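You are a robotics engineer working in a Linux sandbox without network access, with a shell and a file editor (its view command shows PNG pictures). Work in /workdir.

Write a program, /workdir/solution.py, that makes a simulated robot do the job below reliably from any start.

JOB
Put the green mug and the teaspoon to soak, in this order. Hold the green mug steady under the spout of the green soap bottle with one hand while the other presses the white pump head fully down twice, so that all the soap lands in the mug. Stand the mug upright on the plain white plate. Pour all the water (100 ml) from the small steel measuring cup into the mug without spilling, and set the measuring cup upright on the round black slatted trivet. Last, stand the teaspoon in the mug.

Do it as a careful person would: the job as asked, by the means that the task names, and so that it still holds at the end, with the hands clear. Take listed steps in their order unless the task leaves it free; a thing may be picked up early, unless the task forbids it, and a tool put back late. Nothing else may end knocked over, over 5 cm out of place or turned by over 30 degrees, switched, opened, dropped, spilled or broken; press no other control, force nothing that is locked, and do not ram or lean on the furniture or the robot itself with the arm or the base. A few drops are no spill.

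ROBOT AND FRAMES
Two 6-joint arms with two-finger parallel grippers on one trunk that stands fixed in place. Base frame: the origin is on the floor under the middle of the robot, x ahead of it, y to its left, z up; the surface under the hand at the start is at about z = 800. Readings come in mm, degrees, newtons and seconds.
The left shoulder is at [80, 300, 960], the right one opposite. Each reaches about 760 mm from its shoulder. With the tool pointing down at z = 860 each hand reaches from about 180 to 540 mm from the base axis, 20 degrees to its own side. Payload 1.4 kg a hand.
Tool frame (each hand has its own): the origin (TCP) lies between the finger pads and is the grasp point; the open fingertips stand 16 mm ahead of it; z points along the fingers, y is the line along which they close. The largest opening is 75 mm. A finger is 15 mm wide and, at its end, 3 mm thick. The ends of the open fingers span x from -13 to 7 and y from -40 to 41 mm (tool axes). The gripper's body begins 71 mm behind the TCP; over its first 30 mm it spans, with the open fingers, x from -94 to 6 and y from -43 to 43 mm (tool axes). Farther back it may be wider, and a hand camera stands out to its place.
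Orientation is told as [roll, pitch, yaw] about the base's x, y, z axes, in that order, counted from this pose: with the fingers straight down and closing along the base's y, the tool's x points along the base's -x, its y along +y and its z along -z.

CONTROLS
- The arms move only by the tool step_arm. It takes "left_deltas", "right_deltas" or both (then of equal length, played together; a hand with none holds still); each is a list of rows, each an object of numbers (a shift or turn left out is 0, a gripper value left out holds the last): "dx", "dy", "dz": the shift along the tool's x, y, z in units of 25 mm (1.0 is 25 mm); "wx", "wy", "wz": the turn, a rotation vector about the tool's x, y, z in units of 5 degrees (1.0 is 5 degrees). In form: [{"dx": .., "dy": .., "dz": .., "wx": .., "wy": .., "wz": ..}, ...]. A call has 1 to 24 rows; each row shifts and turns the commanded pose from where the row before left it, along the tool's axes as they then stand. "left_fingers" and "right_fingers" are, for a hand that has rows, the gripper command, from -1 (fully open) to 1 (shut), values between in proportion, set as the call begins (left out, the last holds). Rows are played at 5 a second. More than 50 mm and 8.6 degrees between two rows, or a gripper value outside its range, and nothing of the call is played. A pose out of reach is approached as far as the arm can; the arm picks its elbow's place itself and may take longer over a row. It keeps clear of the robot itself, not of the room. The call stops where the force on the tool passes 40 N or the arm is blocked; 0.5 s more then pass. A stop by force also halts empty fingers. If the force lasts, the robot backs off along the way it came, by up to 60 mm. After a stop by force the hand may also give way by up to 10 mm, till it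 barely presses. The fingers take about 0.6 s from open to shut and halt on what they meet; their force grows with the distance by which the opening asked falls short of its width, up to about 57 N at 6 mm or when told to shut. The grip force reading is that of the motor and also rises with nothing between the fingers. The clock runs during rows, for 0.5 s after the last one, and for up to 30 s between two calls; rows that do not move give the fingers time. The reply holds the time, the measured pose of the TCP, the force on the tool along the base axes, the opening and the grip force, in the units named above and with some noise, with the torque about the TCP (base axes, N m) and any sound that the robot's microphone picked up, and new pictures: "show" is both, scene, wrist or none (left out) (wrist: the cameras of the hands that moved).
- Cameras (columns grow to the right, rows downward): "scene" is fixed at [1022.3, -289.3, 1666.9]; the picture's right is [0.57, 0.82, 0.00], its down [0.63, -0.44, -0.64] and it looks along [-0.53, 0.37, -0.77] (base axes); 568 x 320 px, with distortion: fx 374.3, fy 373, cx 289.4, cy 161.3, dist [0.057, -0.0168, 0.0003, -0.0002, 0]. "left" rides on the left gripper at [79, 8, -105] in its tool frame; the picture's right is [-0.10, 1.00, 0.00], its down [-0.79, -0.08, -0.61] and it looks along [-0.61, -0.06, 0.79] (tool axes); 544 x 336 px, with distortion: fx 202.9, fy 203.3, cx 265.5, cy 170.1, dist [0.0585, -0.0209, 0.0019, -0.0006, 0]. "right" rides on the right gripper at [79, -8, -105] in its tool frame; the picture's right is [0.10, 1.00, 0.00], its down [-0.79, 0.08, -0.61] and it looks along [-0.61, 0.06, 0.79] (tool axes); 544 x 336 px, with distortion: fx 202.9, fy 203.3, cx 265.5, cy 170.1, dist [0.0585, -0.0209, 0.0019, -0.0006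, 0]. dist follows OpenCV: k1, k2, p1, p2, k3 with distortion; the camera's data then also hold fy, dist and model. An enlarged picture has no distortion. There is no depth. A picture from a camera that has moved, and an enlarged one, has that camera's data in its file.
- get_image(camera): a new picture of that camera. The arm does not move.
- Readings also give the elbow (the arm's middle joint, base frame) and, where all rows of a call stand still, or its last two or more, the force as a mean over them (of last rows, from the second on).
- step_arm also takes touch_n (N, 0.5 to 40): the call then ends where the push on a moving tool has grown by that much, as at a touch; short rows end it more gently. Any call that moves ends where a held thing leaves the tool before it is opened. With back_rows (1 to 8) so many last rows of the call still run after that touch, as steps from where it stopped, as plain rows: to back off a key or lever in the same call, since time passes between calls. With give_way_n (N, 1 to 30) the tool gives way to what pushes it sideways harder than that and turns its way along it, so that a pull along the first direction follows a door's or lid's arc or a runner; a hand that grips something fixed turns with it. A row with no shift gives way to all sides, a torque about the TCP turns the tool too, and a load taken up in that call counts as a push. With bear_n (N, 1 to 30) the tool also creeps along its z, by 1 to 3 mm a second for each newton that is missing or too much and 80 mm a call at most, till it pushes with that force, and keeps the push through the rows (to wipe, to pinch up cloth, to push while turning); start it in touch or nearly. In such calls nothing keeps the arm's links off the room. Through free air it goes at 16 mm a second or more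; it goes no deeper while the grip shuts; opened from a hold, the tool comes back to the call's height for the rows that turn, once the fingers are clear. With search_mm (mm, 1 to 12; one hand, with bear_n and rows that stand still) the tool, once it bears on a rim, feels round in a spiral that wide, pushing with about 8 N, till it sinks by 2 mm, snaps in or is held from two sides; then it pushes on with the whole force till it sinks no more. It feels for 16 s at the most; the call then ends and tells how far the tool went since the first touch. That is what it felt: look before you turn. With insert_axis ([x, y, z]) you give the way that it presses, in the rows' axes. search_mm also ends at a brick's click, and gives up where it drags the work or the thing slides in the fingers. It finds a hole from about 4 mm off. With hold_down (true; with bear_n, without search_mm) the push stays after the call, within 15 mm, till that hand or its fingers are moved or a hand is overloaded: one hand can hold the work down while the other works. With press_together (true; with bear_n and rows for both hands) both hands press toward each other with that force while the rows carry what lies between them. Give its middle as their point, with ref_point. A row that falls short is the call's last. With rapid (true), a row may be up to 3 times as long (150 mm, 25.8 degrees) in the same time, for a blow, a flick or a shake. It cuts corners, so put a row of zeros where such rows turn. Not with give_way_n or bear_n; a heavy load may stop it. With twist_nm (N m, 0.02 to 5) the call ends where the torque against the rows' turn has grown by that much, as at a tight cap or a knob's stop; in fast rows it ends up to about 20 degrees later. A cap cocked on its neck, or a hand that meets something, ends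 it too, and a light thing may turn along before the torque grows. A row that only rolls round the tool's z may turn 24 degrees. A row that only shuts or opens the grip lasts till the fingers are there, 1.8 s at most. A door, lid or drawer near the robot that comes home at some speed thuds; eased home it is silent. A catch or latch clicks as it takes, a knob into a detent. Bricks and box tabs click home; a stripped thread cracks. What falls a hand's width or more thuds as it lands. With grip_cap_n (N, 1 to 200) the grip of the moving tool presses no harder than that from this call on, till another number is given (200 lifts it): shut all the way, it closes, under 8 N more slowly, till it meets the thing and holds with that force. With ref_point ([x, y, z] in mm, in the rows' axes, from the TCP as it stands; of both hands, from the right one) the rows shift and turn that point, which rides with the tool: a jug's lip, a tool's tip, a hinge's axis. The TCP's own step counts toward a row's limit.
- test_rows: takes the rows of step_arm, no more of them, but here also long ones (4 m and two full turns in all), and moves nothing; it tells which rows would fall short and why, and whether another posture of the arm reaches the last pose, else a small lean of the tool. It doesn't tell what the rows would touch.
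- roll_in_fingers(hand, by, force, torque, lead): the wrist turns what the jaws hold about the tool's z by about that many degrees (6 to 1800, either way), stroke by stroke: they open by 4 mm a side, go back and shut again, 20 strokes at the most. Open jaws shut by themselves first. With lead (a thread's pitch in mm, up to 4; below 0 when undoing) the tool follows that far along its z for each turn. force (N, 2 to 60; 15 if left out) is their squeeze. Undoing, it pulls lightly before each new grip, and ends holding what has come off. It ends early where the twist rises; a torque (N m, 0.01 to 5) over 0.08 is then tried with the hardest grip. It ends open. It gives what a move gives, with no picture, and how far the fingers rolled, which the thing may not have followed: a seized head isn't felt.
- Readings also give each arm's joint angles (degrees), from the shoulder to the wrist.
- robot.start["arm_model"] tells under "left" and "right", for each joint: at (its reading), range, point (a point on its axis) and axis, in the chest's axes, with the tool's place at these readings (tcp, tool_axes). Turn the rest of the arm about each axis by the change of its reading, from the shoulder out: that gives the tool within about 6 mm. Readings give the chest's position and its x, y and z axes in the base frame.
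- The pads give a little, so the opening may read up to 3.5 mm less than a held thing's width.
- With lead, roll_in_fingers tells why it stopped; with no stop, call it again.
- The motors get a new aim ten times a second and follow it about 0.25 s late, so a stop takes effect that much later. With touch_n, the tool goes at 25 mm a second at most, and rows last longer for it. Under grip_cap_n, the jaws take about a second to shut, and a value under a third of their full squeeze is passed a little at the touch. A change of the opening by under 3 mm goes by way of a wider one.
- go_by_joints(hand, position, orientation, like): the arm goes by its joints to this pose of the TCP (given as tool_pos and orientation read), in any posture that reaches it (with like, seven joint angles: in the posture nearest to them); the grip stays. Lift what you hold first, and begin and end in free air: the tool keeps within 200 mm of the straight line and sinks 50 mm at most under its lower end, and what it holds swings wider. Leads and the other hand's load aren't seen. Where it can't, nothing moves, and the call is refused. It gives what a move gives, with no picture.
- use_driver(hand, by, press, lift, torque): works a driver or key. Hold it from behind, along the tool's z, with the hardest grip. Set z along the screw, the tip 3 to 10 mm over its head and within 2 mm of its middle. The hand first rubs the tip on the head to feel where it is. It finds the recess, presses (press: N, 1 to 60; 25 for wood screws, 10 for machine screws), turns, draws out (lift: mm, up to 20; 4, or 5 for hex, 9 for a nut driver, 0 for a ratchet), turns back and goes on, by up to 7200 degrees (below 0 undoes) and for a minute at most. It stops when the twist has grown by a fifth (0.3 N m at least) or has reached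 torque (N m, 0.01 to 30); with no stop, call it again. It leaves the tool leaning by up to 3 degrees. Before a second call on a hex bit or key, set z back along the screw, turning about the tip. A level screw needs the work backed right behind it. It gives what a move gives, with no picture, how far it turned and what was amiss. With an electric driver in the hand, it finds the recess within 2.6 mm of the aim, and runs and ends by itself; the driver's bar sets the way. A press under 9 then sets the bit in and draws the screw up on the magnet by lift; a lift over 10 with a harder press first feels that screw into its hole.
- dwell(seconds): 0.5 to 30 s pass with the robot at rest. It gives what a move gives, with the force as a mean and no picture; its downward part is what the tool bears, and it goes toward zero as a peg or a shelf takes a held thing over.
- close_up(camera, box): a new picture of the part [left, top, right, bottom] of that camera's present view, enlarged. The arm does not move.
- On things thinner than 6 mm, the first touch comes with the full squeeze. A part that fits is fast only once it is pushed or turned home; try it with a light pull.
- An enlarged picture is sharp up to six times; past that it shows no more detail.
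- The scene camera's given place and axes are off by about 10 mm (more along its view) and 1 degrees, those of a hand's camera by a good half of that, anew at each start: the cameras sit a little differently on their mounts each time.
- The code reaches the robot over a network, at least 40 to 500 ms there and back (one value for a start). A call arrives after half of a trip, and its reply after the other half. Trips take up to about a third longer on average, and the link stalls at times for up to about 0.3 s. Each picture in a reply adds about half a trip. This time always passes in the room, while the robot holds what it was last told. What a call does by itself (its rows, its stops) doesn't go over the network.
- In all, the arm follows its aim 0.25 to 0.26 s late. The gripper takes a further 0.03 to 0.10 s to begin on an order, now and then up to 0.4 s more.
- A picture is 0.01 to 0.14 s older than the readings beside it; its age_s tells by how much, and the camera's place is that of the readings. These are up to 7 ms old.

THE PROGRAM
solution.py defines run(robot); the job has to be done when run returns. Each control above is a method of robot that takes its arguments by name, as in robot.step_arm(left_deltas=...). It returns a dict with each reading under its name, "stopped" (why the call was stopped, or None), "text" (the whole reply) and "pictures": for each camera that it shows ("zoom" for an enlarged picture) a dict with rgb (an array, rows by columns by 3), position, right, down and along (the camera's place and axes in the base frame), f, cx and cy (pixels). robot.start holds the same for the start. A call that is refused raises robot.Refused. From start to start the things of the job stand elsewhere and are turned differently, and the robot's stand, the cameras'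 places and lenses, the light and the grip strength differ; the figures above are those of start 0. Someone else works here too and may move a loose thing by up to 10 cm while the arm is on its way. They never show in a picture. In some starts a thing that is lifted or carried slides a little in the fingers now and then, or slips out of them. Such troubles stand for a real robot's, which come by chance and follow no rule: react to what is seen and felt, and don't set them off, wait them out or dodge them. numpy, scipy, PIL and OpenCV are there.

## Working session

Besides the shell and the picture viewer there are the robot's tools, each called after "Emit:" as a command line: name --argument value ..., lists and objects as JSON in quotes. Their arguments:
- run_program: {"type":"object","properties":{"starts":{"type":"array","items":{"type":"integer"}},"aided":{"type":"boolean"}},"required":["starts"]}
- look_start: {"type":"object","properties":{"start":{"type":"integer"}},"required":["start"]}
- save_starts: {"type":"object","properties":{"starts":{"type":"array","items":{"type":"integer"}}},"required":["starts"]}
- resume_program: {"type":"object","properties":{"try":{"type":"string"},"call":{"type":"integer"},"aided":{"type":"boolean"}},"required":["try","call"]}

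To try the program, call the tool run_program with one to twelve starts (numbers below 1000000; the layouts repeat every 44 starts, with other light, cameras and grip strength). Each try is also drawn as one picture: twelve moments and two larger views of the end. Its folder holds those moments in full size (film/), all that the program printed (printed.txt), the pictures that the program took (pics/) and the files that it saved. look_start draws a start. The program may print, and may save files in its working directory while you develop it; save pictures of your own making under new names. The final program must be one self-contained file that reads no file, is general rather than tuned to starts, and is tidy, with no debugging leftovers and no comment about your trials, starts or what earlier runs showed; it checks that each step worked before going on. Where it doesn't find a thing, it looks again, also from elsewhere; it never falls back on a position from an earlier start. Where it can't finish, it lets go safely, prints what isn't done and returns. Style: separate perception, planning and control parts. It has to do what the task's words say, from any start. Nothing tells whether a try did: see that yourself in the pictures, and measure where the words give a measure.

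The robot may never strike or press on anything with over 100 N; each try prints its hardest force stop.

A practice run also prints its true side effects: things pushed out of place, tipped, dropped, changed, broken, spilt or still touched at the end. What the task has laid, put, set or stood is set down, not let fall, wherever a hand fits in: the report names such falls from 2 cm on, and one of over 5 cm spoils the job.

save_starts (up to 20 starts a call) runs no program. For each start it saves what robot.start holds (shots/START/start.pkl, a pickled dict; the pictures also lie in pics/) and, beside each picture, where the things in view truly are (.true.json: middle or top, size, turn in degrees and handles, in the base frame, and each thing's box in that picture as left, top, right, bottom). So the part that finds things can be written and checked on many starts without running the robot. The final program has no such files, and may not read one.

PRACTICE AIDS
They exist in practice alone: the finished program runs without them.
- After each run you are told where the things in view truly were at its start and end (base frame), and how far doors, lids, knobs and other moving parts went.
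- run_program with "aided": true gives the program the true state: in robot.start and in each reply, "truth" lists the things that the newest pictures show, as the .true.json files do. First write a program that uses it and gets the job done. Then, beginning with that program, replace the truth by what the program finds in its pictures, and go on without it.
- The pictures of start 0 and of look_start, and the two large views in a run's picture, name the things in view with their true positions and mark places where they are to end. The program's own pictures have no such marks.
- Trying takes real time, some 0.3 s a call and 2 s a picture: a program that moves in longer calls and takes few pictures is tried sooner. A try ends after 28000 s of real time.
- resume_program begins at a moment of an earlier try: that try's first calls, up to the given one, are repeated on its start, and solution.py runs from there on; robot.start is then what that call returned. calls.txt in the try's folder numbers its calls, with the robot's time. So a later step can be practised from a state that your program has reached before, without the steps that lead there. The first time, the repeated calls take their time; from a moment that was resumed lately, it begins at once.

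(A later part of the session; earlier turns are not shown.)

```bash
cd /workdir; cat src/d_control.py; cat src/e_job.py
```

```text
from c_planning import *  # dev-only

# ======================================================================================
# CONTROL: moving the soft arms
# ======================================================================================

ROW_SHIFT, ROW_TURN, ROW_JOINT = 42.0, 7.0, 7.0
MAX_ROWS, EASE_ROWS = 24, 3
FULL_OPENING = 75.0


class Arm:
    """One arm. Paths are joint angles as the motors read them.

    The command leads each joint by its friction and is raised by the sag under the load.
    """

    def __init__(self, robot, side):
        self.robot, self.side, self.listener = robot, side, None
        self.load_point, self.load = np.zeros(3), 0.0
        self._read(robot.start)
        self._forget_command()

    def _read(self, reply):
        self.reply = reply
        self.joints = read_joints(reply, self.side)
        self.opening = reply[self.side + "_gripper_width"]

    def _forget_command(self):
        self.aim, self.goal = self.joints.copy(), self.joints.copy()
        self.lead, self.bias = np.zeros(6), np.zeros(6)

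    def _sag(self, joints, load):
        return joint_sag(joints, self.side, self.load_point, load)

    def rows(self, aims):
        """Rows of step_arm that take the command through these joint angles."""
        poses = forward(np.vstack([self.aim, aims]), self.side)
        steps = untwist(inverse(poses[:-1]) @ poses[1:]) / np.repeat([25.0, 5.0], 3)
        return [dict(zip(("dx", "dy", "dz", "wx", "wy", "wz"), map(float, step))) for step in steps]

    def _play(self, aims, **options):
        reply = self.robot.step_arm(**{self.side + "_deltas": self.rows(aims)}, **options)
        self._read(reply)
        self.listener(reply)
        self.aim = aims[-1]
        if reply["stopped"]:
            self._forget_command()
            raise Trouble(f"the {self.side} arm was stopped: {reply['stopped']}")

    def follow(self, path, speed=1.0, load=None):
        """Go along a path; with load, the weight that is borne changes to it on the way."""
        path = np.vstack([self.goal, path])
        loads = np.linspace(self.load, self.load if load is None else load, len(path))
        leads = [self.lead]
        for step in np.diff(path, axis=0):
            leads.append(np.clip(leads[-1] + 2.0 * step, -DEADBAND, DEADBAND))
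        aims = np.vstack([self.aim, (path + self.bias + leads - self._sag(path, loads))[1:]])
        aims = np.clip(aims, JOINT_LOW - [0, 1, 1.5, 0.7, 0.7, 0.7], JOINT_HIGH + 0.7)
        poses = forward(aims, self.side)
        steps = untwist(inverse(poses[:-1]) @ poses[1:])
        cost = np.max([length(steps[:, :3]) / ROW_SHIFT, length(steps[:, 3:]) / ROW_TURN,
                       np.abs(np.diff(aims, axis=0)).max(1) / ROW_JOINT], axis=0) / speed
        progress = np.r_[0.0, np.cumsum(cost + 1e-6)]
        self.goal, self.lead, self.load = path[-1], leads[-1], loads[-1]
        calls = int(np.ceil(progress[-1] / (MAX_ROWS - EASE_ROWS - 1)))
        for call in range(calls):
            share = progress[-1] / calls
            count = int(np.ceil(share)) + (EASE_ROWS if share > 0.4 else 1)
            pace = np.minimum(np.minimum(np.arange(count), np.arange(count)[::-1]) + 1.0, EASE_ROWS + 1)
            at = share * (call + np.cumsum(pace) / pace.sum())
            self._play(np.stack([np.interp(at, progress, column) for column in aims.T], -1))

    def miss(self):
        """How far the tool reads from where it should be."""
        return length(forward(self.joints, self.side)[:3, 3] - forward(self.goal, self.side)[:3, 3])

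    def hindered(self):
        """Whether a joint trails its command by more than friction and load explain."""
        return (np.abs(self.aim + self._sag(self.joints, self.load) - self.joints) > DEADBAND + 2.0).any()

    def settle(self):
        """Nudge the command until the joints read what they should."""
        for within in (2.0, 2.0, 2.0, 5.0, 5.0, 5.0):
            error = self.goal - self.joints
            if self.miss() < within and np.abs(error).max() < within / 2.0 or within > 2.0 and self.hindered():
                return
            way = np.sign(error) * (np.abs(error) > 0.3 * DEADBAND)
            slack = np.where(way == 0, 0.0, way * DEADBAND - self.lead)
            self.bias += np.where(np.abs(slack) < 0.5 * DEADBAND, 0.9 * error * np.abs(way),
                                  way * np.maximum(np.abs(error) - np.abs(slack), 0.0))
            self.lead = self.lead + slack
            self.follow(self.goal[None], 0.5)

    def fingers(self, opening, force=200.0):
        """Open to a width; at zero, shut with at most that force."""
        command = float(np.clip(1.0 - 2.0 * opening / FULL_OPENING, -1.0, 1.0))
        self._play(np.tile(self.aim, (6, 1)), grip_cap_n=force, **{self.side + "_fingers": command})

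    def _pressing(self, bottom):
        return np.linspace(self.aim, pressing_aim(bottom, self.side) + self.bias + self.lead, 9)

    def can_stroke(self, bottom):
        """Whether the robot would play the whole command of a stroke."""
        return "fall short" not in self.robot.test_rows(**{self.side + "_deltas": self.rows(self._pressing(bottom)[1:])})["text"]

    def stroke(self, bottom):
        """Press down toward these joint angles with the pump's force and let up again, in one call."""
        down = self._pressing(bottom)
        self._play(np.vstack([down[1:], np.tile(down[-1], (6, 1)), down[-2::-1]]))

    def softness(self):
        """How far the load's point sinks for each newton."""
        places = carry(forward(np.array([self.goal, self.goal + self._sag(self.goal, 1.0)]), self.side), self.load_point)
        return places[0, 2] - places[1, 2]


class Mover:
    """Moves both arms among the things. Poses are where the tools truly are."""

    WATCH_DISTANCE = 90.0

    def __init__(self, arms, planner):
        self.arms, self.planner, self.belief = arms, planner, planner.belief
        self.floor = TABLE_Z
        for arm in arms.values():
            arm.listener = self.belief.read

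    def held(self, side):
        return next((name for name, holder in self.belief.holder.items() if holder == side), None)

    def space(self, side):
        return self.planner.space(side, hollow=("mug",), floor=self.floor)

    def go(self, side, joints, watch=None):
        """Take an arm to a posture along a free route, if there is one; call watch shortly before it arrives."""
        arm, name = self.arms[side], self.held(side)
        if np.abs(joints - arm.goal).max() < 0.5:
            return True
        hold, speed = (None, 0.9) if name is None else (inverse(self.belief.local(name)), 0.6)
        legs = joint_room(joints) > 0.0 and Router(self.space(side), arm.opening, name, hold).route(arm.goal, joints)
        for leg in legs or ():
            near = length(forward(leg, side)[:, :3, 3] - forward(joints, side)[:3, 3]) < self.WATCH_DISTANCE
            if watch is not None and near[-1] and not near[0]:
                arm.follow(leg[:near.argmax()], speed)
                watch()
                leg = leg[near.argmax():]
            arm.follow(leg, speed)
        return bool(legs)

    def go_to(self, side, tool, watch=None):
        return self.go(side, self.space(side).joints(tool), watch)

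    def sweep(self, side, tools, speed=0.4, load=None):
        """Take the tool through these poses."""
        path = self.space(side).joints(tools)
        if joint_room(path).min() < -1.0:
            raise Trouble(f"the {side} arm does not reach")
        self.arms[side].follow(path, speed, load)

    def goal(self, side):
        return self.space(side).tool(self.arms[side].goal)

    def glide(self, side, tool, speed=0.4, load=None):
        self.sweep(side, between(self.goal(side), tool, 8), speed, load)

    def aim(self, side, tool, speed=0.4):
        """Go straight to a pose and correct what the soft joints leave."""
        self.glide(side, tool, speed)
        self.arms[side].settle()
        if self.arms[side].miss() > 9.0:
            raise Trouble(f"something holds the {side} hand up")

    def rise(self, side, height):
        """Lift an empty hand out from among the things."""
        arm = self.arms[side]
        if self.belief.tool(side)[2, 3] < height - 15.0:
            for leg in way_up(self.planner.space(side, hollow=("mug",)), arm.goal, arm.opening, height) or ():
                arm.follow(leg, 0.5)

    def headroom(self, side, tool):
        """How far to lift a thing that has been taken at this pose: something may stand out over it."""
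        name, heights = self.held(side), np.array([22.0, 35.0, HOVER])
        load = load_beads(name, inverse(self.belief.local(name)))
        costs = self.space(side).strain(raised(tool, heights)[:, None], self.arms[side].opening, load, tuple(PROFILES))
        return heights[np.argmin(costs - 0.03 * heights)]

    def sweep_high(self, side, tools, height, ignore):
        """Take the held thing through these poses, raised by as much of a height as there is room for, and by all of it at the end."""
        name, shares = self.held(side), np.array([0.0, 0.5, 1.0])
        lifts = height * np.outer(shares, ramp(np.arange(len(tools) + 1), 0.0, 0.25 * len(tools)))
        lifts[:, -1] = height
        paths = raised(np.concatenate([tools, tools[-1:]]), lifts)
        costs = self.space(side).strain(paths, self.arms[side].opening, load_beads(name, inverse(self.belief.local(name))), ignore)
        self.sweep(side, paths[np.argmin(costs - 2.0 * shares)], 0.8)

    def back_off(self, side):
        """Draw open fingers back from what they have let go of, as far as there is room, and lift them."""
        space, start = self.planner.space(side, hollow=("mug",)), self.goal(side)
        aways = start @ shift(np.outer([-35.0, -22.0, -10.0, 0.0], UP))
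        costs = space.strain(np.stack([aways, raised(aways, 30.0), raised(aways, 60.0)], 1), self.arms[side].opening)
        away = aways[np.argmin(costs + [0.0, 0.5, 1.0, 1.5])] if np.isfinite(costs).any() else start
        self.glide(side, away, 0.2, load=0.0)
        self.glide(side, raised(away, 60.0))

    def park(self, side):
        if not self.go(side, PARK[side]):
            self.rise(side, CLEAR_HEIGHT)
            if not self.go(side, PARK[side]):
                raise Trouble(f"the {side} arm finds no way back")
from d_control import *  # dev-only

# ======================================================================================
# THE JOB
# ======================================================================================

NEEDED = ("bottle", "trivet", "mug", "plate", "cup", "spoon")
EMPTY_WEIGHT, WATER_WEIGHT = {"mug": 3.15, "cup": 0.8, "spoon": 0.2}, 1.0
SETTLING = {"mug": (2.5, 2.5, 1.5, 0.5, 0.5, 3.0), "cup": (2.5, 2.5, 1.5, 0.5, 0.5, 3.0), "spoon": (5.0, 9.0, 0.3, 0.5, 0.5, 7.0)}
CENTRE_OF_MASS = {"mug": (4.0, 0.0, 45.0), "cup": (12.0, 0.0, 25.0), "spoon": (30.0, 0.0, 8.0)}


class Scout:
    """Moves the hands' cameras about to find the things and to keep track of them."""

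    def __init__(self, robot, arms):
        self.robot, self.belief = robot, Belief(robot.start)
        self.sight = Sight(robot, self.belief)
        self.planner = Planner(self.belief, self.sight.table)
        self.mover = Mover(arms, self.planner)
        self.sure, self.last_place = set(), {}
        self.first_views = [View(side, [robot.start["pictures"][side]]) for side in SIDES]
        for view in self.first_views:
            self.sight.see_fingers(view)

    def leave_start(self):
        """Get both hands clear of the tall things that may stand right beside them."""
        for view in [self.sight.overview()] + self.first_views:
            self.sight.track_all(view)
            self.sight.find_missing(view, ("bottle", "mug", "roll", "trivet"))
        for side in SIDES:
            self.mover.arms[side].fingers(NARROW)
            self.mover.rise(side, CLEAR_HEIGHT)
        self.mover.floor = TABLE_Z + 235.0
        for side in SIDES:
            self.mover.park(side)

    def observe(self, view, names=Sight.ORDER, steady=()):
        """Take in a view. What a hand's camera has seen is sure; what is gone from its place is not."""
        verdicts = self.sight.track_all(view, names, steady)
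        for name, verdict in verdicts.items():
            if verdict is False or name in self.sight.turn_votes:
                self.sure.discard(name)
            elif verdict and view.camera != "scene":
                self.sure.add(name)
        return verdicts

    def survey(self):
        """Find the things and map the table, from the scene camera and from above with each hand."""
        sight, mover = self.sight, self.mover
        overview = sight.overview()
        sight.find_missing(overview, Sight.ORDER[:-1])
        sight.map_table(overview)
        sight.find_missing(overview, ("spoon",))
        mover.floor = TABLE_Z + 235.0
        for side in SIDES:
            for joints in SURVEY[side]:
                if mover.go(side, joints):
                    view = sight.hand_view(side)
                    self.observe(view)
                    sight.find_missing(view, NEEDED + ("roll",))
            mover.park(side)
        mover.floor = TABLE_Z
        for name in NEEDED:
            with suppress(GiveUp):
                self.locate(name)
        self.map_table()

    def map_table(self):
        """Map the table anew, with the empty hands out of the way."""
        for side in SIDES:
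            self.mover.park(side)
        overview = self.sight.overview()
        self.observe(overview)
        self.sight.map_table(overview)

    def look_at(self, point, earlier):
        """A view of a point from a free hand, from a new direction if possible."""
        options = [(cost, side, joints) for side in SIDES if self.mover.held(side) is None
                   for cost, joints in viewpoints(self.planner.space(side, other_arm=False), self.belief, point, earlier)]
        for _, side, joints in sorted(options, key=lambda option: option[0]):
            if self.mover.held(other_side(side)) is None:
                self.mover.park(other_side(side))
            if self.mover.go(side, joints):
                earlier.append(self.belief.camera(side)[:3, 3])
                return self.sight.hand_view(side)
        return None

    def places_to_search(self, name):
        spots = self.sight.table.spots()
        guess = self.last_place.get(name, np.array([520.0, 0.0, TABLE_Z]))
        return [np.r_[spots[i], TABLE_Z] for i in peaks(spots, -length(spots - guess[:2]), 170.0, 8)]

    def lose(self, name, decoy=False):
        """Forget where a thing was; with decoy, something else was taken for it."""
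        self.last_place[name] = self.belief.pose(name)[:3, 3]
        if decoy:
            self.sight.decoys[name].append(self.last_place[name])
        self.belief.forget(name)
        self.sight.turn_votes.pop(name, None)
        self.sure.discard(name)

    def locate(self, name):
< truncated lines 314-450 >
...verview())
        for step in [step for step in self.finished if step.needs in PROFILES]:
            if {step.thing, step.needs} <= self.belief.anchor.keys() and not self.seated(step.thing, step.needs):
                self.finished.remove(step)
                self.steps.insert(0, step)
                raise Trouble(f"the {step.thing} has left the {step.needs}")

    def recover(self):
        """Find out what the hands still hold and get the empty ones clear."""
        for side, arm in self.arms.items():
            name = self.mover.held(side)
            if name is not None and not self.has_grip(side):
                self.scout.lose(name)
                arm.load = 0.0
            if self.mover.held(side) is None:
                if arm.opening < NARROW - 2.0:
                    arm.fingers(NARROW)
                self.mover.rise(side, min(self.belief.tool(side)[2, 3] + HOVER, 1020.0))
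        self.review()

    def wind_up(self):
        """Set down whatever is still held and clear the hands."""
        for side in SIDES:
            name = self.mover.held(side)
            try:
                if name is not None and self.has_grip(side):
                    self.put_away(side)
                self.mover.park(side)
            except Trouble as trouble:
                print(f"clearing the {side} hand: {trouble}")

    # ---- Taking, bringing and setting down ----

    def hold(self, name):
        return inverse(self.belief.local(name))

    def present_grasp(self, name):
        return replace(self.grasp, hold=self.hold(name))

    def tool_for(self, station, pose):
        """The tool's pose that brings the held thing to a pose on its way at a station."""
        return pose @ station.holds(self.present_grasp(station.name))[0]

    def has_grip(self, side):
        return self.grasp.widths[0] <= self.arms[side].opening <= self.grasp.widths[1]

    def check_grip(self, side):
        if not self.has_grip(side):
            raise Trouble(f"the {self.mover.held(side)} is no longer in the fingers")

    def reach_over(self, name, stations):
        """Bring an open hand over a thing. Returns the hand, the grasp and the tool's pose for it in the thing's frame."""
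        for side, grasp, tool in self.planner.picks(name, stations)[:8]:
            relative = inverse(self.belief.pose(name)) @ tool
            self.mover.park(other_side(side))
            if abs(self.arms[side].opening - grasp.opening) > 3.0:
                self.arms[side].fingers(grasp.opening)
            if self.mover.go_to(side, raised(tool, HOVER), lambda: self.scout.check(side, (name,))):
                return side, grasp, relative
        self.scout.sure.discard(name)
        self.scout.locate(name)
        self.scout.map_table()
        raise Trouble(f"no hand gets at the {name}")

    def take(self, name, stations):
        belief, mover = self.belief, self.mover
        side, self.grasp, relative = self.reach_over(name, stations)
        self.side, arm, lowest = side, self.arms[side], 9.0 if name == "spoon" else 0.0
        seen = self.scout.check(side, (name,))[name]
        if not seen:
            self.scout.lose(name, decoy=seen is False)
            raise Trouble(f"the {name} is not seen under the hand")
        for height in (HOVER - 8.0, lowest):
            mover.aim(side, raised(belief.pose(name) @ relative, height))
            self.scout.check(side, (name,))
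        mover.aim(side, raised(belief.pose(name) @ relative, lowest))
        if name == "spoon":
            arm.load_point = FINGERTIP
            mover.glide(side, belief.pose(name) @ relative, 0.2, load=-1.8)
        arm.fingers(0.0)
        if not self.has_grip(side):
            arm.fingers(self.grasp.opening)
            mover.glide(side, raised(mover.goal(side), HOVER), load=0.0)
            self.scout.sure.discard(name)
            raise Trouble(f"the fingers missed the {name}")
        off = untwist(inverse(relative) @ inverse(belief.pose(name)) @ belief.tool(side))
        hold = self.grasp.meant @ twist(off * [1, 0, 1, 0, 1, 0] * (name != "spoon"))
        belief.hold(name, side, inverse(hold), [3.0, 2.0, 3.0, 3.0, 3.0, 4.0])
        self.lift(side, name)

    def lift(self, side, name):
        mover, start, level = self.mover, self.mover.goal(side), self.belief.pose(name)[2, 3]
        self.taken_at = start
        if name != "spoon":
            self.arms[side].load_point = carry(self.belief.local(name), CENTRE_OF_MASS[name])
        mover.glide(side, raised(start, 4.0), 0.2, load=self.weight[name])
        mover.glide(side, raised(start, mover.headroom(side, start)), 0.3)
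        self.check_grip(side)
        if name == "spoon":
            views = [self.sight.hand_view(side), self.sight.scene_view(self.belief.pose(name)[:3, 3], 150.0)]
            self.sight.choose_hold(views, name, spoon_holds(self.grasp, self.arms[side].opening), [4.0, 1.5, 4.0, 6.0, 7.0, 6.0])
        self.scout.check(side, (name,))
        if name != "spoon" and self.present_grasp(name).has_slid():
            landing, resting = self.present_grasp(name).touchdown(SOLIDS[name].drums[0][0])
            self.release(side, stood_up(mover.goal(side) @ inverse(landing), level), landing, resting)
            raise Trouble(f"the {name} slid in the fingers")

    def bring(self, side, station, costs, watched=()):
        """Carry the held thing to the start of one of a station's ways, and tell which, if any."""
        self.mover.park(other_side(side))
        watch = (lambda: self.scout.check(side, watched)) if watched else None
        for way in np.argsort(costs)[:6]:
            if np.isfinite(costs[way]) and self.mover.go_to(side, self.tool_for(station, station.paths[way, 0]), watch):
                self.check_grip(side)
                return way
        return None

    def confirm(self, side, station, way, names):
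        """Look at the held thing, which is named first, and at others; make sure that the way still works."""
        self.scout.check(side, names)
        if not self.planner.works(station().only(way), side, self.present_grasp(names[0])):
            raise Trouble(f"the {names[0]} needs another way")

    def put_away(self, side):
        """Lay the held thing on bare table, or else where it was taken."""
        name = self.mover.held(side)
        space = self.planner.space(side, other_arm=False)
        origin = Station(name, descents(self.taken_at[None] @ inverse(self.grasp.meant)), np.zeros(1))
        for place in (spare_station(self.belief, space, name), origin):
            way = self.bring(side, place, place.rate(space, self.present_grasp(name)))
            if way is not None:
                return self.set_down(side, lambda: place, way)
        if length((self.mover.goal(side) - self.taken_at)[:3, 3]) > HOVER + 15.0:
            raise Trouble(f"there is no place for the {name}")
        self.release(side, origin.paths[0, -1], *origin.holds(self.present_grasp(name)))

    def set_down(self, side, station, way):
        mover, name, supports = self.mover, station().name, station().meets
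        self.confirm(side, station, way, (name,) + supports)
        mover.aim(side, self.tool_for(station(), raised(station().paths[way, -1], 30.0)))
        self.scout.check(side, (name,) + supports)
        seat, (landing, resting) = station().paths[way, -1], station().holds(self.present_grasp(name))
        if name != "spoon":
            mover.aim(side, raised(seat, 8.0) @ landing, 0.3)
        self.release(side, seat, landing, resting)
        for support in supports:
            self.scout.locate(name)
            self.scout.locate(support)
            if not self.seated(name, support):
                raise Trouble(f"the {name} is not on the {support}")

    def release(self, side, seat, landing, resting):
        """Lower the held thing onto a seat close under it, let go and lift the hand."""
        belief, mover, name = self.belief, self.mover, self.mover.held(side)
        if name == "spoon":
            mover.glide(side, raised(seat, 4.0) @ resting, 0.2)
        else:
            down = [between(mover.goal(side), seat @ landing, 4), between(seat @ landing, raised(seat, -3.0) @ resting, 4)]
            mover.sweep(side, np.concatenate(down), 0.1, load=-1.0)
        self.check_grip(side)
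        righted, level = self.hold(name) @ inverse(resting), TABLE_Z if on_table(seat) else seat[2, 3]
        belief.define(name, lambda x: stood_up(belief.pose(name, x) @ righted, level), SETTLING[name])
        mover.glide(side, mover.goal(side), load=0.0)
        self.arms[side].fingers(self.grasp.opening)
        mover.glide(side, raised(mover.goal(side), HOVER + 3.0))
        self.scout.sure.discard(name)
        self.scout.observe(self.sight.hand_view(side))

    # ---- Soap ----

    def hold_under_nozzle(self, side, station, way):
        self.confirm(side, station, way, ("mug", "bottle"))
        self.mover.aim(side, soap_paths(self.belief)[0][way, -1] @ self.hold("mug"), 0.3)

    def pump_soap(self, side, station, way):
        presser = other_side(side)
        self.hold_under_nozzle(side, station, way)
        self.scout.check(side, ("mug", "bottle"))
        presses = self.reach_pump(presser, station())
        press = next(presses)
        while self.strokes < 2:
            for height in (20.0, 9.0):
                self.scout.check(presser, ("mug", "bottle"))
                self.mover.aim(presser, raised(press_paths(self.belief)[0][press, 1], height), 0.3)
            self.catch_the_stream(side, station, way)
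            path = press_paths(self.belief)[0][press]
            if self.arms[presser].can_stroke(self.mover.space(presser).joints(path[-1])):
                self.press_pump(presser, path)
            else:
                press = next(presses)
        self.sight.rest(3.0)
        self.mover.park(presser)
        before, under = soap_paths(self.belief)[0][way]
        self.mover.glide(side, before @ inverse(under) @ self.mover.goal(side), 0.3)

    def reach_pump(self, side, station):
        """Bring shut fingers over the pump head, in one way after another that leaves room for the other arm."""
        holder, presses = other_side(side), station.presses[side]
        beside = holder_beads(self.planner.space(holder), self.arms[holder].goal, self.present_grasp("mug"))
        costs = np.array([press.cost_beside(*beside) for press in presses])
        self.arms[side].fingers(0.0, 20.0)
        for i in np.argsort(costs)[:min(np.isfinite(costs).sum(), 6)]:
            if self.mover.go_to(side, press_paths(self.belief)[0][presses[i].way, 0]):
                yield presses[i].way
        raise Trouble("the free hand does not get at the pump")

    def catch_the_stream(self, side, station, way):
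        """Make sure that the nozzle is well inside the mouth of the mug."""
        for _ in range(3):
            self.scout.check(side, ("mug", "bottle"))
            self.check_grip(side)
            mouths = carry(np.array([self.belief.pose("mug"), soap_paths(self.belief)[0][way, -1]]), MUG_HEIGHT * UP)
            if length((mouths[0] - mouths[1]) * [1.0, 1.0, 0.5]) < 5.0:
                return
            self.hold_under_nozzle(side, station, way)
        raise Trouble("the mug does not stay under the nozzle")

    def on_pump(self, side, touch):
        """Whether the head bears the fingertips, whose command lies below it."""
        off = carry(self.belief.tool(side), FINGERTIP) - carry(touch, FINGERTIP)
        return abs(off[2]) < 10.0 and length(off[:2]) < 13.0

    def press_pump(self, side, path):
        arm, (above, touch, _) = self.arms[side], path
        arm.load_point = FINGERTIP
        self.mover.glide(side, raised(touch, -1.0), 0.1)
        self.mover.glide(side, raised(touch, -2.0), 0.2, load=-17.0 / arm.softness())
        borne = self.on_pump(side, touch)
        if borne:
            self.strokes += 1
            arm.stroke(self.mover.space(side).joints(raised(self.belief.tool(side), -PUMP_STROKE)))
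            if not self.on_pump(side, touch):
                print("the fingers left the pump head during a stroke")
        self.mover.glide(side, touch, 0.3, load=0.0)
        self.mover.glide(side, above, 0.3)
        if not borne:
            raise Trouble("the fingers missed the pump head")

    # ---- Water ----

    def pour(self, side, station, way):
        belief, mover = self.belief, self.mover

        def tipping(first, last):
            return pouring(belief.pose("mug"), np.linspace(first, last, 20), *PourStation.WAYS[way]) @ self.hold("cup")

        self.confirm(side, station, way, ("cup", "mug"))
        mover.aim(side, raised(tipping(0.0, 0.0)[0], 8.0))
        self.scout.check(side, ("cup", "mug"))
        mover.sweep(side, tipping(0.0, 22.0))
        self.arms[side].settle()
        self.scout.check(side, ("cup", "mug"))
        mover.aim(side, tipping(22.0, 22.0)[0])
        self.check_grip(side)
        mover.sweep(side, tipping(22.0, PourStation.LAST_ANGLE), 1.0, EMPTY_WEIGHT["cup"])
        self.sight.rest(2.0)
        self.scout.observe(self.sight.hand_view(side), ("cup",))
        emptied = lean_of(belief.pose("cup")) > 92.0
        self.sight.rest(2.0)
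        mover.sweep_high(side, tipping(PourStation.LAST_ANGLE, 0.0), PourStation.LIFT, ("mug",))
        if not emptied:
            raise Trouble("the cup did not tip far enough")
        self.weight.update(cup=EMPTY_WEIGHT["cup"], mug=EMPTY_WEIGHT["mug"] + WATER_WEIGHT)

    # ---- Spoon ----

    def lower_spoon(self, side, station, way):
        self.confirm(side, station, way, ("spoon", "mug"))
        self.mover.aim(side, raised(station().paths[way, 0], -8.0) @ self.hold("spoon"))
        self.confirm(side, station, way, ("spoon", "mug"))
        above, mouth, inside = station().paths[way] @ self.hold("spoon")
        self.mover.aim(side, raised(above, -10.0))
        self.mover.aim(side, mouth, 0.3)
        self.mover.glide(side, inside, 0.2)

    def stand_spoon(self, side, station, way):
        mover, above = self.mover, self.mover.goal(side)
        try:
            self.lower_spoon(side, station, way)
        except Trouble:
            if self.has_grip(side):
                mover.glide(side, above)
                raise
        self.arms[side].fingers(self.grasp.opening)
        self.scout.lose("spoon")
        mover.back_off(side)
        mover.park(side)
        if not self.scout.spoon_stands():
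            raise Trouble("the spoon is not seen in the mug")


def run(robot):
    arms = {side: Arm(robot, side) for side in SIDES}
    scout = Scout(robot, arms)
    job = Job(scout)
    try:
        scout.leave_start()
        scout = Scout(robot, arms)
        scout.sight.rest(0.5)
        job = Job(scout)
        scout.survey()
        job.run()
    except (Trouble, GiveUp, robot.Refused) as reason:
        print(f"Giving up: {reason}")
    job.wind_up()
    print("Not done: " + ", ".join(step.text for step in job.steps) if job.steps else "All done.")
```

```bash
cd /workdir; sed -n 96,245p src/e_job.py
```

```text
        self.last_place[name] = self.belief.pose(name)[:3, 3]
        if decoy:
            self.sight.decoys[name].append(self.last_place[name])
        self.belief.forget(name)
        self.sight.turn_votes.pop(name, None)
        self.sure.discard(name)

    def locate(self, name):
        """Make sure of where a thing stands and how it is turned, looking from elsewhere if need be."""
        belief, earlier, searched, doubts = self.belief, [], 0, 0
        for _ in range(24):
            if name in self.sure or name in belief.holder:
                return
            if searched == 8:
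                self.sight.decoys[name].clear()
            if name not in belief.anchor and searched % 4 == 0:
                for side in SIDES:
                    if self.mover.held(side) is None:
                        self.mover.park(side)
                self.sight.find_missing(self.sight.overview(), (name,))
            if name in belief.anchor:
                point = belief.pose(name)[:3, 3]
            else:
                places = self.places_to_search(name)
                point, searched = places[searched % len(places)], searched + 1
            view = self.look_at(point, earlier)
            if view is not None:
                self.sight.find_missing(view, (name,))
                verdict = self.observe(view).get(name, True)
                doubts = 0 if verdict else doubts + 1
                if verdict is False or doubts > 2:
                    self.lose(name, decoy=True)
                    doubts = 0
        raise GiveUp(f"the {name} was not found")

    def spoon_stands(self):
        """Look for the spoon in the mug, from afar and then from near by."""
        mouth, earlier = carry(self.belief.pose("mug"), MUG_HEIGHT * UP), []
        for attempt in range(3):
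            view = self.look_at(mouth, earlier) if attempt else self.sight.scene_view(mouth, 130.0)
            if view is not None and self.observe(view).get("mug") and self.sight.spoon_stands(view):
                return True
        return False

    def check(self, side, names):
        """Look at things with a hand's camera and with the scene camera; complain if one is not where it was.

        Returns for each whether it was seen: None if neither camera can tell, False if the hand's camera denies it.
        """
        belief = self.belief
        before = {name: belief.pose(name) for name in names if name not in belief.holder}
        near = self.observe(self.sight.hand_view(side))
        middle = np.mean([belief.pose(name)[:3, 3] for name in names], 0) + 40.0 * UP
        afar = self.observe(self.sight.scene_view(middle, 170.0), steady=[name for name in near if near[name] and name not in belief.holder])
        for name, pose in before.items():
            if not near[name] and (afar[name] is False or near[name] is False and not afar[name]):
                self.lose(name)
                raise Trouble(f"the {name} is gone from its place")
            change = untwist(inverse(pose) @ belief.pose(name))
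            if length(change[:2]) > 15.0 or name in self.sight.turn_votes or abs(change[5]) > 12.0 and len(MARKS[name][1]):
                self.sure.discard(name)
                raise Trouble(f"the {name} has been moved")
        return {name: afar[name] if near[name] is None else near[name] for name in names}


@dataclass
class Step:
    """One step of the job: what it is, the thing in hand, what else it needs, its station and its action."""
    text: str
    thing: str
    needs: str
    station: callable
    action: callable


class Job:
    PATIENCE = 8

    def __init__(self, scout):
        self.scout, self.belief, self.sight = scout, scout.belief, scout.sight
        self.planner, self.mover, self.arms = scout.planner, scout.mover, scout.mover.arms
        self.side, self.grasp, self.taken_at, self.finished = None, None, None, []
        self.strokes, self.weight = 0, dict(EMPTY_WEIGHT, cup=EMPTY_WEIGHT["cup"] + WATER_WEIGHT)
        self.steps = [
            Step("soap in the mug", "mug", "bottle", lambda: SoapStation(self.planner), self.pump_soap),
            Step("mug on the plate", "mug", "plate", lambda: seat_station(self.belief, "mug", "plate"), self.set_down),
            Step("water in the mug", "cup", "mug", lambda: PourStation(self.belief), self.pour),
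            Step("measuring cup on the trivet", "cup", "trivet", lambda: seat_station(self.belief, "cup", "trivet"), self.set_down),
            Step("teaspoon in the mug", "spoon", "mug", lambda: spoon_station(self.belief), self.stand_spoon),
        ]

    # ---- The order of things ----

    def run(self):
        troubles = 0
        while self.steps:
            try:
                if troubles:
                    self.recover()
                self.do_step()
                self.review()
                troubles = 0
            except Trouble as trouble:
                print(f"{self.steps[0].text}: {trouble}")
                self.planner.letdowns[self.side, self.grasp] += 0.5
                troubles += 1
                if troubles > self.PATIENCE:
                    raise GiveUp(str(trouble)) from trouble

    def do_step(self):
        """Do the next step, taking its thing up, or laying it down to take it in a better way, as needed."""
        step, name = self.steps[0], self.steps[0].thing
        ahead = [later for later in self.steps if later.thing == name]
        for side in SIDES:
            if self.mover.held(side) not in (None, name):
                self.put_away(side)
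        for _ in range(8):
            for needed in [name] + [later.needs for later in ahead]:
                self.scout.locate(needed)
            stations = [later.station() for later in ahead]
            if name not in self.belief.holder:
                self.take(name, stations)
                continue
            side = self.belief.holder[name]
            station, costs = self.planner.next_station(name, stations, side, self.present_grasp(name))
            way = self.bring(side, station, costs, (step.needs,) if station is stations[0] else ())
            if way is None:
                self.put_away(side)
                self.planner.letdowns[side, self.grasp] += 3.0
                raise Trouble(f"the {name} cannot be brought to its place")
            if station is stations[0]:
                step.action(side, step.station, way)
                self.finished.append(self.steps.pop(0))
                return
            self.set_down(side, lambda: station, way)
        raise Trouble(f"no hold on the {name} serves")

    def seated(self, name, support):
        offset = (self.belief.pose(name) - self.belief.pose(support))[:2, 3]
        return length(offset) < SOLIDS[support].drums[0][0] - 45.0

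    def review(self):
        """Take a step up again if its thing no longer stands on its support."""
        if not self.steps:
            self.scout.observe(self.sight.overview())
        for step in [step for step in self.finished if step.needs in PROFILES]:
            if {step.thing, step.needs} <= self.belief.anchor.keys() and not self.seated(step.thing, step.needs):
                self.finished.remove(step)
                self.steps.insert(0, step)
                raise Trouble(f"the {step.thing} has left the {step.needs}")
```

```bash
cd /workdir; sed -n 1,300p src/c_planning.py
```

```text
from b_perception import *  # dev-only

# ======================================================================================
# PLANNING: free space, routes, grasps and the order of moves
# ======================================================================================

LEVER = np.array([10.0, 10.0, 7.5, 4.2, 3.2, 2.5])
HOVER = 50.0
NARROW = 20.0
PUMP_FORCE = 16.0
CLEAR_HEIGHT = 1090.0


def posture(side, x, y, z, heading, tilt):
    """Joint angles for a pose of the left tool, or for its mirror image."""
    return backward(pointing([x, y * SIGN[side], z], heading * SIGN[side], tilt), side)


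PARK = {side: posture(side, 230, 430, 1130, 35, 45) for side in SIDES}
SURVEY = {side: [posture(side, *pose) for pose in ((270, 370, 1090, 20, 24), (270, 280, 1090, -10, 24), (250, 160, 1090, -40, 24))]
          for side in SIDES}


def travel(first, last):
    """About how far the arm's parts move between two postures."""
    return length((last - first) * LEVER)


def raised(poses, height):
    return shift(np.multiply.outer(height, UP)) @ poses


def descents(poses):
    """For each pose, the way straight down to it."""
    return raised(poses[:, None], np.linspace(HOVER, 0.0, 3))


def combinations(*choices):
    return [grid.ravel() for grid in np.meshgrid(*[np.asarray(c, float) for c in choices], indexing="ij")]


def shortfall(values, plenty):
    return (1.0 - np.clip(values / plenty, 0.0, 1.0)) ** 2


def sphere_gap(these, those):
    return (cdist(these[:, :3], those[:, :3]) - those[:, 3]).min(1) - these[:, 3]


class Space:
    """Where one arm can go among the things and the other arm, as the belief has them."""

    FAR = 60.0

    def __init__(self, belief, table, side, without=(), hollow=(), other_arm=True, floor=TABLE_Z):
        self.side, self.table, self.floor = side, table, floor
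        self.base, self.offset = belief.base(side), belief.model_joints(side) - belief.joints[side]
        self.drums, self.clouds = [("mast", MAST, False)], []
        for name in belief.anchor:
            if name not in without and belief.holder.get(name) != side:
                pose, solid = belief.pose(name), SOLIDS[name]
                x, y, z = pose[:3, 3]
                self.drums += [(name, (x, y, radius, z + bottom, z + top), name in hollow) for radius, bottom, top in solid.drums]
                self.clouds += [(name, move_beads(pose, solid.beads))] if len(solid.beads) else []
        if other_arm:
            other = other_side(side)
            self.clouds += [("arm", move_beads(belief.base(other), part))
                            for part in arm_parts(belief.model_joints(other), other, belief.opening[other])]

    def joints(self, tools):
        """What the joints should read for the tool truly to be at these poses."""
        return backward(inverse(self.base) @ tools, self.side) - self.offset

    def tool(self, joints):
        return self.base @ forward(joints + self.offset, self.side)

    def arm(self, joints, opening):
        return [move_beads(self.base, part) for part in arm_parts(joints + self.offset, self.side, opening)]

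    def gaps(self, spheres, ignore=()):
        """How far each sphere is from the nearest thing, leaving the table aside."""
        flat = spheres.reshape(-1, 4)
        x, y, z, radii = np.ascontiguousarray(flat.T, np.float32)
        gap = np.minimum(self.table.clutter_distance(flat), length(np.maximum(np.abs(flat[:, :3] - BEAM_MIDDLE) - BEAM_HALF, 0.0)))
        for name, (cx, cy, radius, bottom, top), hollow in self.drums:
            near = np.flatnonzero((np.abs(x - cx) < radius + self.FAR + radii) & (np.abs(y - cy) < radius + self.FAR + radii))
            if name not in ignore and len(near):
                out, over = np.hypot(x[near] - cx, y[near] - cy) - radius, np.maximum(bottom - z[near], z[near] - top)
                out = np.abs(out + 2.0) - 2.0 if hollow else out
                distance = np.hypot(np.maximum(out, 0.0), np.maximum(over, 0.0)) + np.minimum(np.maximum(out, over), 0.0)
                gap[near] = np.minimum(gap[near], distance)
        gap = gap - radii
        for name, cloud in self.clouds:
            low, high = (cloud[:, :3] - cloud[:, 3:]).min(0) - self.FAR, (cloud[:, :3] + cloud[:, 3:]).max(0) + self.FAR
            near = np.flatnonzero((y > low[1] - radii) & (y < high[1] + radii) & (z > low[2] - radii) & (z < high[2] + radii)
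                                  & (x > low[0] - radii) & (x < high[0] + radii))
            if name not in ignore and len(near):
                gap[near] = np.minimum(gap[near], sphere_gap(flat[near], cloud))
        return np.minimum(gap, self.FAR).reshape(spheres.shape[:-1])

    def clearance(self, joints, opening, load=None, ignore=(), touching=False):
        """The smallest gap of the arm and its load (beads in the tool's frame) in each posture.

        The load, or else the fingers, may meet the things in ignore; with touching, both may meet the table.
        """
        if len(joints) > 1500:
            return np.concatenate([self.clearance(part, opening, load, ignore, touching) for part in np.array_split(joints, 2)])
        parts = self.arm(joints, opening)
        gap = np.minimum(self.gaps(np.concatenate(parts[:2], 1), ignore if load is None else ()).min(1),
                         self.gaps(np.concatenate(parts[2:], 1)).min(1))
        hand = np.concatenate(parts[2 * touching:5], 1)
        if load is not None:
            carried = move_beads(self.tool(joints), load)
            gap = np.minimum(gap, self.gaps(carried, ignore).min(1))
            hand = hand if touching else np.concatenate([hand, carried], 1)
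        gap = np.minimum(gap, (hand[..., 2] - hand[..., 3]).min(1) - self.floor)
        own = np.concatenate([parts[-1], np.tile(np.r_[arm_root(self.side) - 35.0 * UP, 65.0], (len(joints), 1, 1))], 1)
        hand = hand[:, ::2, None]
        return np.minimum(gap, (length(hand[..., :3] - own[:, None, :, :3]) - hand[..., 3] - own[:, None, :, 3]).min((1, 2)))

    def strain(self, paths, opening, load=None, ignore=()):
        """A cost for each path of tool poses that grows near joint limits and obstacles."""
        joints = self.joints(paths)
        room = np.minimum(joint_room(joints), np.nan_to_num(0.6 * (joints[..., 2] - 20.0))).min(-1)
        able = (room > 1.0) & (np.abs(np.diff(joints, axis=-2)).max((-1, -2), initial=0.0) < 70.0)
        costs = np.full(len(paths), np.inf)
        if able.any():
            gap = self.clearance(joints[able].reshape(-1, 6), opening, load, ignore, True).reshape(able.sum(), -1).min(1)
            costs[able] = np.where(gap > 3.0, 3.0 * shortfall(room[able], 22.0) + 4.0 * shortfall(gap, 30.0), np.inf)
        return costs


def load_beads(name, hold):
    """A held thing's beads in the tool's frame; hold is the tool's pose in the thing's frame."""
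    return move_beads(inverse(hold), SOLIDS[name].filled())


class Router:
    """Finds a way between two postures, as legs that are straight in the joints.

    A held vessel is kept level between the ends. The margin to obstacles tapers toward ends that lie closer to them.
    """

    MARGINS, TAPER, STEP = (26.0, 14.0, 7.0), 0.16, 20.0

    def __init__(self, space, opening, name=None, hold=None):
        self.space, self.opening = space, opening
        self.load = None if name is None else load_beads(name, hold)
        self.up = hold[2, :3] if name in ("mug", "cup") else None
        self.rng = np.random.default_rng(1)

    def _level(self, joints):
        if self.up is None:
            return joints
        tools = self.space.tool(joints)
        up = tools[:, :3, :3] @ self.up
        axis = np.cross(up, UP)
        sine = length(axis)[:, None] + 1e-9
        angles = np.degrees(np.arctan2(sine, up[:, 2:])) * ramp(travel(joints[:, None], self.ends).min(1), 0.0, 120.0)[:, None]
        tools[:, :3, :3] = twist(np.c_[0 * axis, axis / sine * angles])[:, :3, :3] @ tools[:, :3, :3]
        return self.space.joints(tools)

    def _legs(self, firsts, lasts):
        firsts, lasts = np.broadcast_arrays(np.atleast_2d(firsts), np.atleast_2d(lasts))
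        counts = 2 + np.int32(travel(firsts, lasts) / self.STEP)
        cuts = np.cumsum(counts)
        joints = self._level(np.vstack([np.linspace(a, b, n) for a, b, n in zip(firsts, lasts, counts)]))
        joints[cuts - counts], joints[cuts - 1] = firsts, lasts
        return np.split(joints, cuts[:-1])

    def _free(self, joints):
        free = joint_room(joints) > min(joint_room(self.ends).min(), 1.0) - 0.5
        if free.any():
            needed = np.minimum((self.end_gaps - 1.5 + self.TAPER * travel(joints[free, None], self.ends)).min(1), self.margin)
            free[free] = self.space.clearance(joints[free], self.opening, self.load) >= needed
        return free

    def _passable(self, firsts, lasts):
        legs = self._legs(firsts, lasts)
        passable = np.array([travel(leg[1:], leg[:-1]).max() < 3.5 * self.STEP for leg in legs])
        for part in (slice(2, None, 4), slice(None)):
            checked = [leg[part] if len(leg) > 4 else leg for leg, ok in zip(legs, passable) if ok]
            if checked:
                cuts = np.cumsum([0] + [len(leg) for leg in checked[:-1]])
                passable[passable] = np.logical_and.reduceat(self._free(np.vstack(checked)), cuts)
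        return passable

    def _samples(self, count, width):
        share = np.clip(self.rng.uniform(-0.4, 1.4, (count, 1)), 0.0, 1.0)
        scatter = width * self.rng.uniform(0.1, 1.0, (count, 1)) * self.rng.standard_normal((count, 6)) / np.sqrt(LEVER * 10.0)
        tools = self.space.tool(self.ends[0] + share * (self.ends[1] - self.ends[0]) + scatter)
        tools = raised(tools, self.rng.uniform(0.0, 1.0, count) ** 2 * 220.0)
        joints = self.space.joints(tools[(tools[:, 0, 3] > 140.0) & (tools[:, 2, 3] < 1300.0)])
        joints = self._level(joints[joint_room(joints) > -20.0])
        return joints[self._free(joints)][:100]

    def _waypoints(self):
        """Grow a tree from each end till some posture can be reached from both."""
        trees = [[[end]] for end in self.ends]
        for width in (150.0, 220.0, 120.0, 300.0, 200.0, 400.0, 250.0, 300.0):
            nodes, grown = self._samples(500, width), []
            if not len(nodes):
                continue
            for tree in trees:
                tips = np.array([branch[-1] for branch in tree])
                parents = (travel(nodes[:, None], tips) + [60.0 * len(branch) for branch in tree]).argmin(1)
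                grown.append({i: tree[parents[i]] + [nodes[i]] for i in np.flatnonzero(self._passable(tips[parents], nodes))})
                tree += grown[-1].values()
            ways = [np.array(grown[0][i] + grown[1][i][-2::-1]) for i in grown[0] if i in grown[1]]
            if ways:
                return min(ways, key=lambda way: travel(way[1:], way[:-1]).sum())
        return None

    def route(self, start, goal):
        """The legs of a way from start to goal, or None."""
        self.ends = np.array([start, goal])
        self.end_gaps = self.space.clearance(self.ends, self.opening, self.load)
        for self.margin in self.MARGINS:
            way = self.ends if self._passable(start, goal)[0] else self._waypoints()
            if way is not None:
                break
        else:
            return None
        legs = []
        while len(way) > 1:
            skip = 1 + np.flatnonzero(np.r_[True, self._passable(way[0], way[2:]) if len(way) > 2 else []]).max()
            legs, way = legs + self._legs(way[0], way[skip]), way[skip:]
        return legs


def way_up(space, joints, opening, height):
    """Legs that lift an empty hand out from among the things, stepping aside first where that helps."""
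    start, facing = space.tool(joints), turn("z", joints[0])
    tilts, heights = np.arange(0.0, 60.0, 1.5), np.linspace(start[2, 3], max(height, start[2, 3] + 10.0), 16)
    attitudes = facing @ turn("y", -tilts) @ inverse(facing) @ shift(-start[:3, 3]) @ start
    best = (-np.inf, None)
    for aside in [np.zeros(3)] + [way * direction(azimuth) for way in (20.0, 40.0, 70.0) for azimuth in np.arange(0.0, 360.0, 30.0)]:
        first = space.joints(between(start, shift(aside) @ start, 6))
        places = start[:3, 3] + aside + np.outer(heights - start[2, 3], UP)
        options = space.joints(shift(places)[:, None] @ attitudes)
        able = (joint_room(options) > min(joint_room(joints), 2.0) - 0.5) & (options[..., 2] > min(joints[2], 28.0) - 0.5)
        rise = options[np.arange(len(heights)), np.maximum.accumulate(able.argmax(1))]
        path = np.vstack([first, rise])
        if able.any(1).all() and (joint_room(path) > -1.5).all():
            gaps = space.clearance(path, opening)
            gone = np.r_[0.0, np.cumsum(length(np.diff(space.tool(path)[:, :3, 3], axis=0)))]
            merit = np.minimum(gaps - np.minimum(gaps[0] + 0.6 * gone, 30.0), 0.0).min() - 0.05 * length(aside)
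            best = max(best, (merit, [first, rise] if aside.any() else [rise]), key=lambda pair: pair[0])
    return best[1]


def viewpoints(space, belief, target, earlier=()):
    """Postures from which a hand's camera has a near and open view of a point, the best first."""
    side, rng = space.side, np.random.default_rng(len(earlier))
    heading, tilt, distance, u, v = rng.uniform([-80, 0, 200, -0.6, -0.6], [80, 55, 480, 0.6, -0.2], (1500, 5)).T
    attitudes = pointing(np.zeros(3), azimuth_of(target - arm_root(side)) + heading, tilt)
    rays = np.c_[u, v, np.ones_like(u)]
    seen = carry(belief.mount[side], rays * (distance / length(rays))[:, None])
    tools = shift(target - (attitudes[:, :3, :3] @ seen[..., None])[..., 0]) @ attitudes
    eyes = (tools @ belief.mount[side])[:, :3, 3]
    costs = space.strain(tools[:, None], NARROW) + distance / 100.0
    able = np.flatnonzero(np.isfinite(costs))
    if not len(able):
        return []
    joints, costs, eyes = space.joints(tools[able]), costs[able], eyes[able]
    toward = (eyes - target) / distance[able, None]
    line = target + toward[:, None] * np.arange(70.0, 200.0, 20.0)[:, None]
    costs += 3.0 * shortfall(space.gaps(np.concatenate([line, 0 * line[..., :1]], -1)).min(1), 25.0)
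    costs += 3.0 * shortfall(toward[:, 2], 0.8) + travel(joints, belief.joints[side]) / 1000.0
    for eye in earlier:
        costs += 4.0 * shortfall(length(toward - (eye - target) / length(eye - target)), 0.8)
    costs[space.clearance(joints, NARROW) < 30.0] = np.inf
    return [(costs[i], joints[i]) for i in np.argsort(costs)[:4] if np.isfinite(costs[i])]


@dataclass(eq=False)
class Grasp:
    """A way to hold a thing. Poses are the tool's in the thing's frame: as meant, and as it has come to be."""
    meant: np.ndarray
    opening: float
    widths: tuple
    cost: float = 0.0
    wobbles: np.ndarray = field(default_factory=lambda: np.eye(4)[None])
    wobble_costs: np.ndarray = field(default_factory=lambda: np.zeros(1))
    hold: np.ndarray = None

    def __post_init__(self):
        self.hold = self.meant if self.hold is None else self.hold

    def approaches(self, pose):
        """Tool poses from which the closing fingers get this hold on a thing."""
        return pose @ self.wobbles @ self.meant

    def sag(self):
        """How far the thing has turned between the fingers."""
        return untwist(inverse(self.meant) @ self.hold)[4]

    def has_slid(self):
        """Whether the thing hangs askew or is on its way out of the fingers."""
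        return abs(self.sag()) > 12.0 or (carry(self.hold, FINGERTIP) - carry(self.meant, FINGERTIP))[2] > 8.0
```

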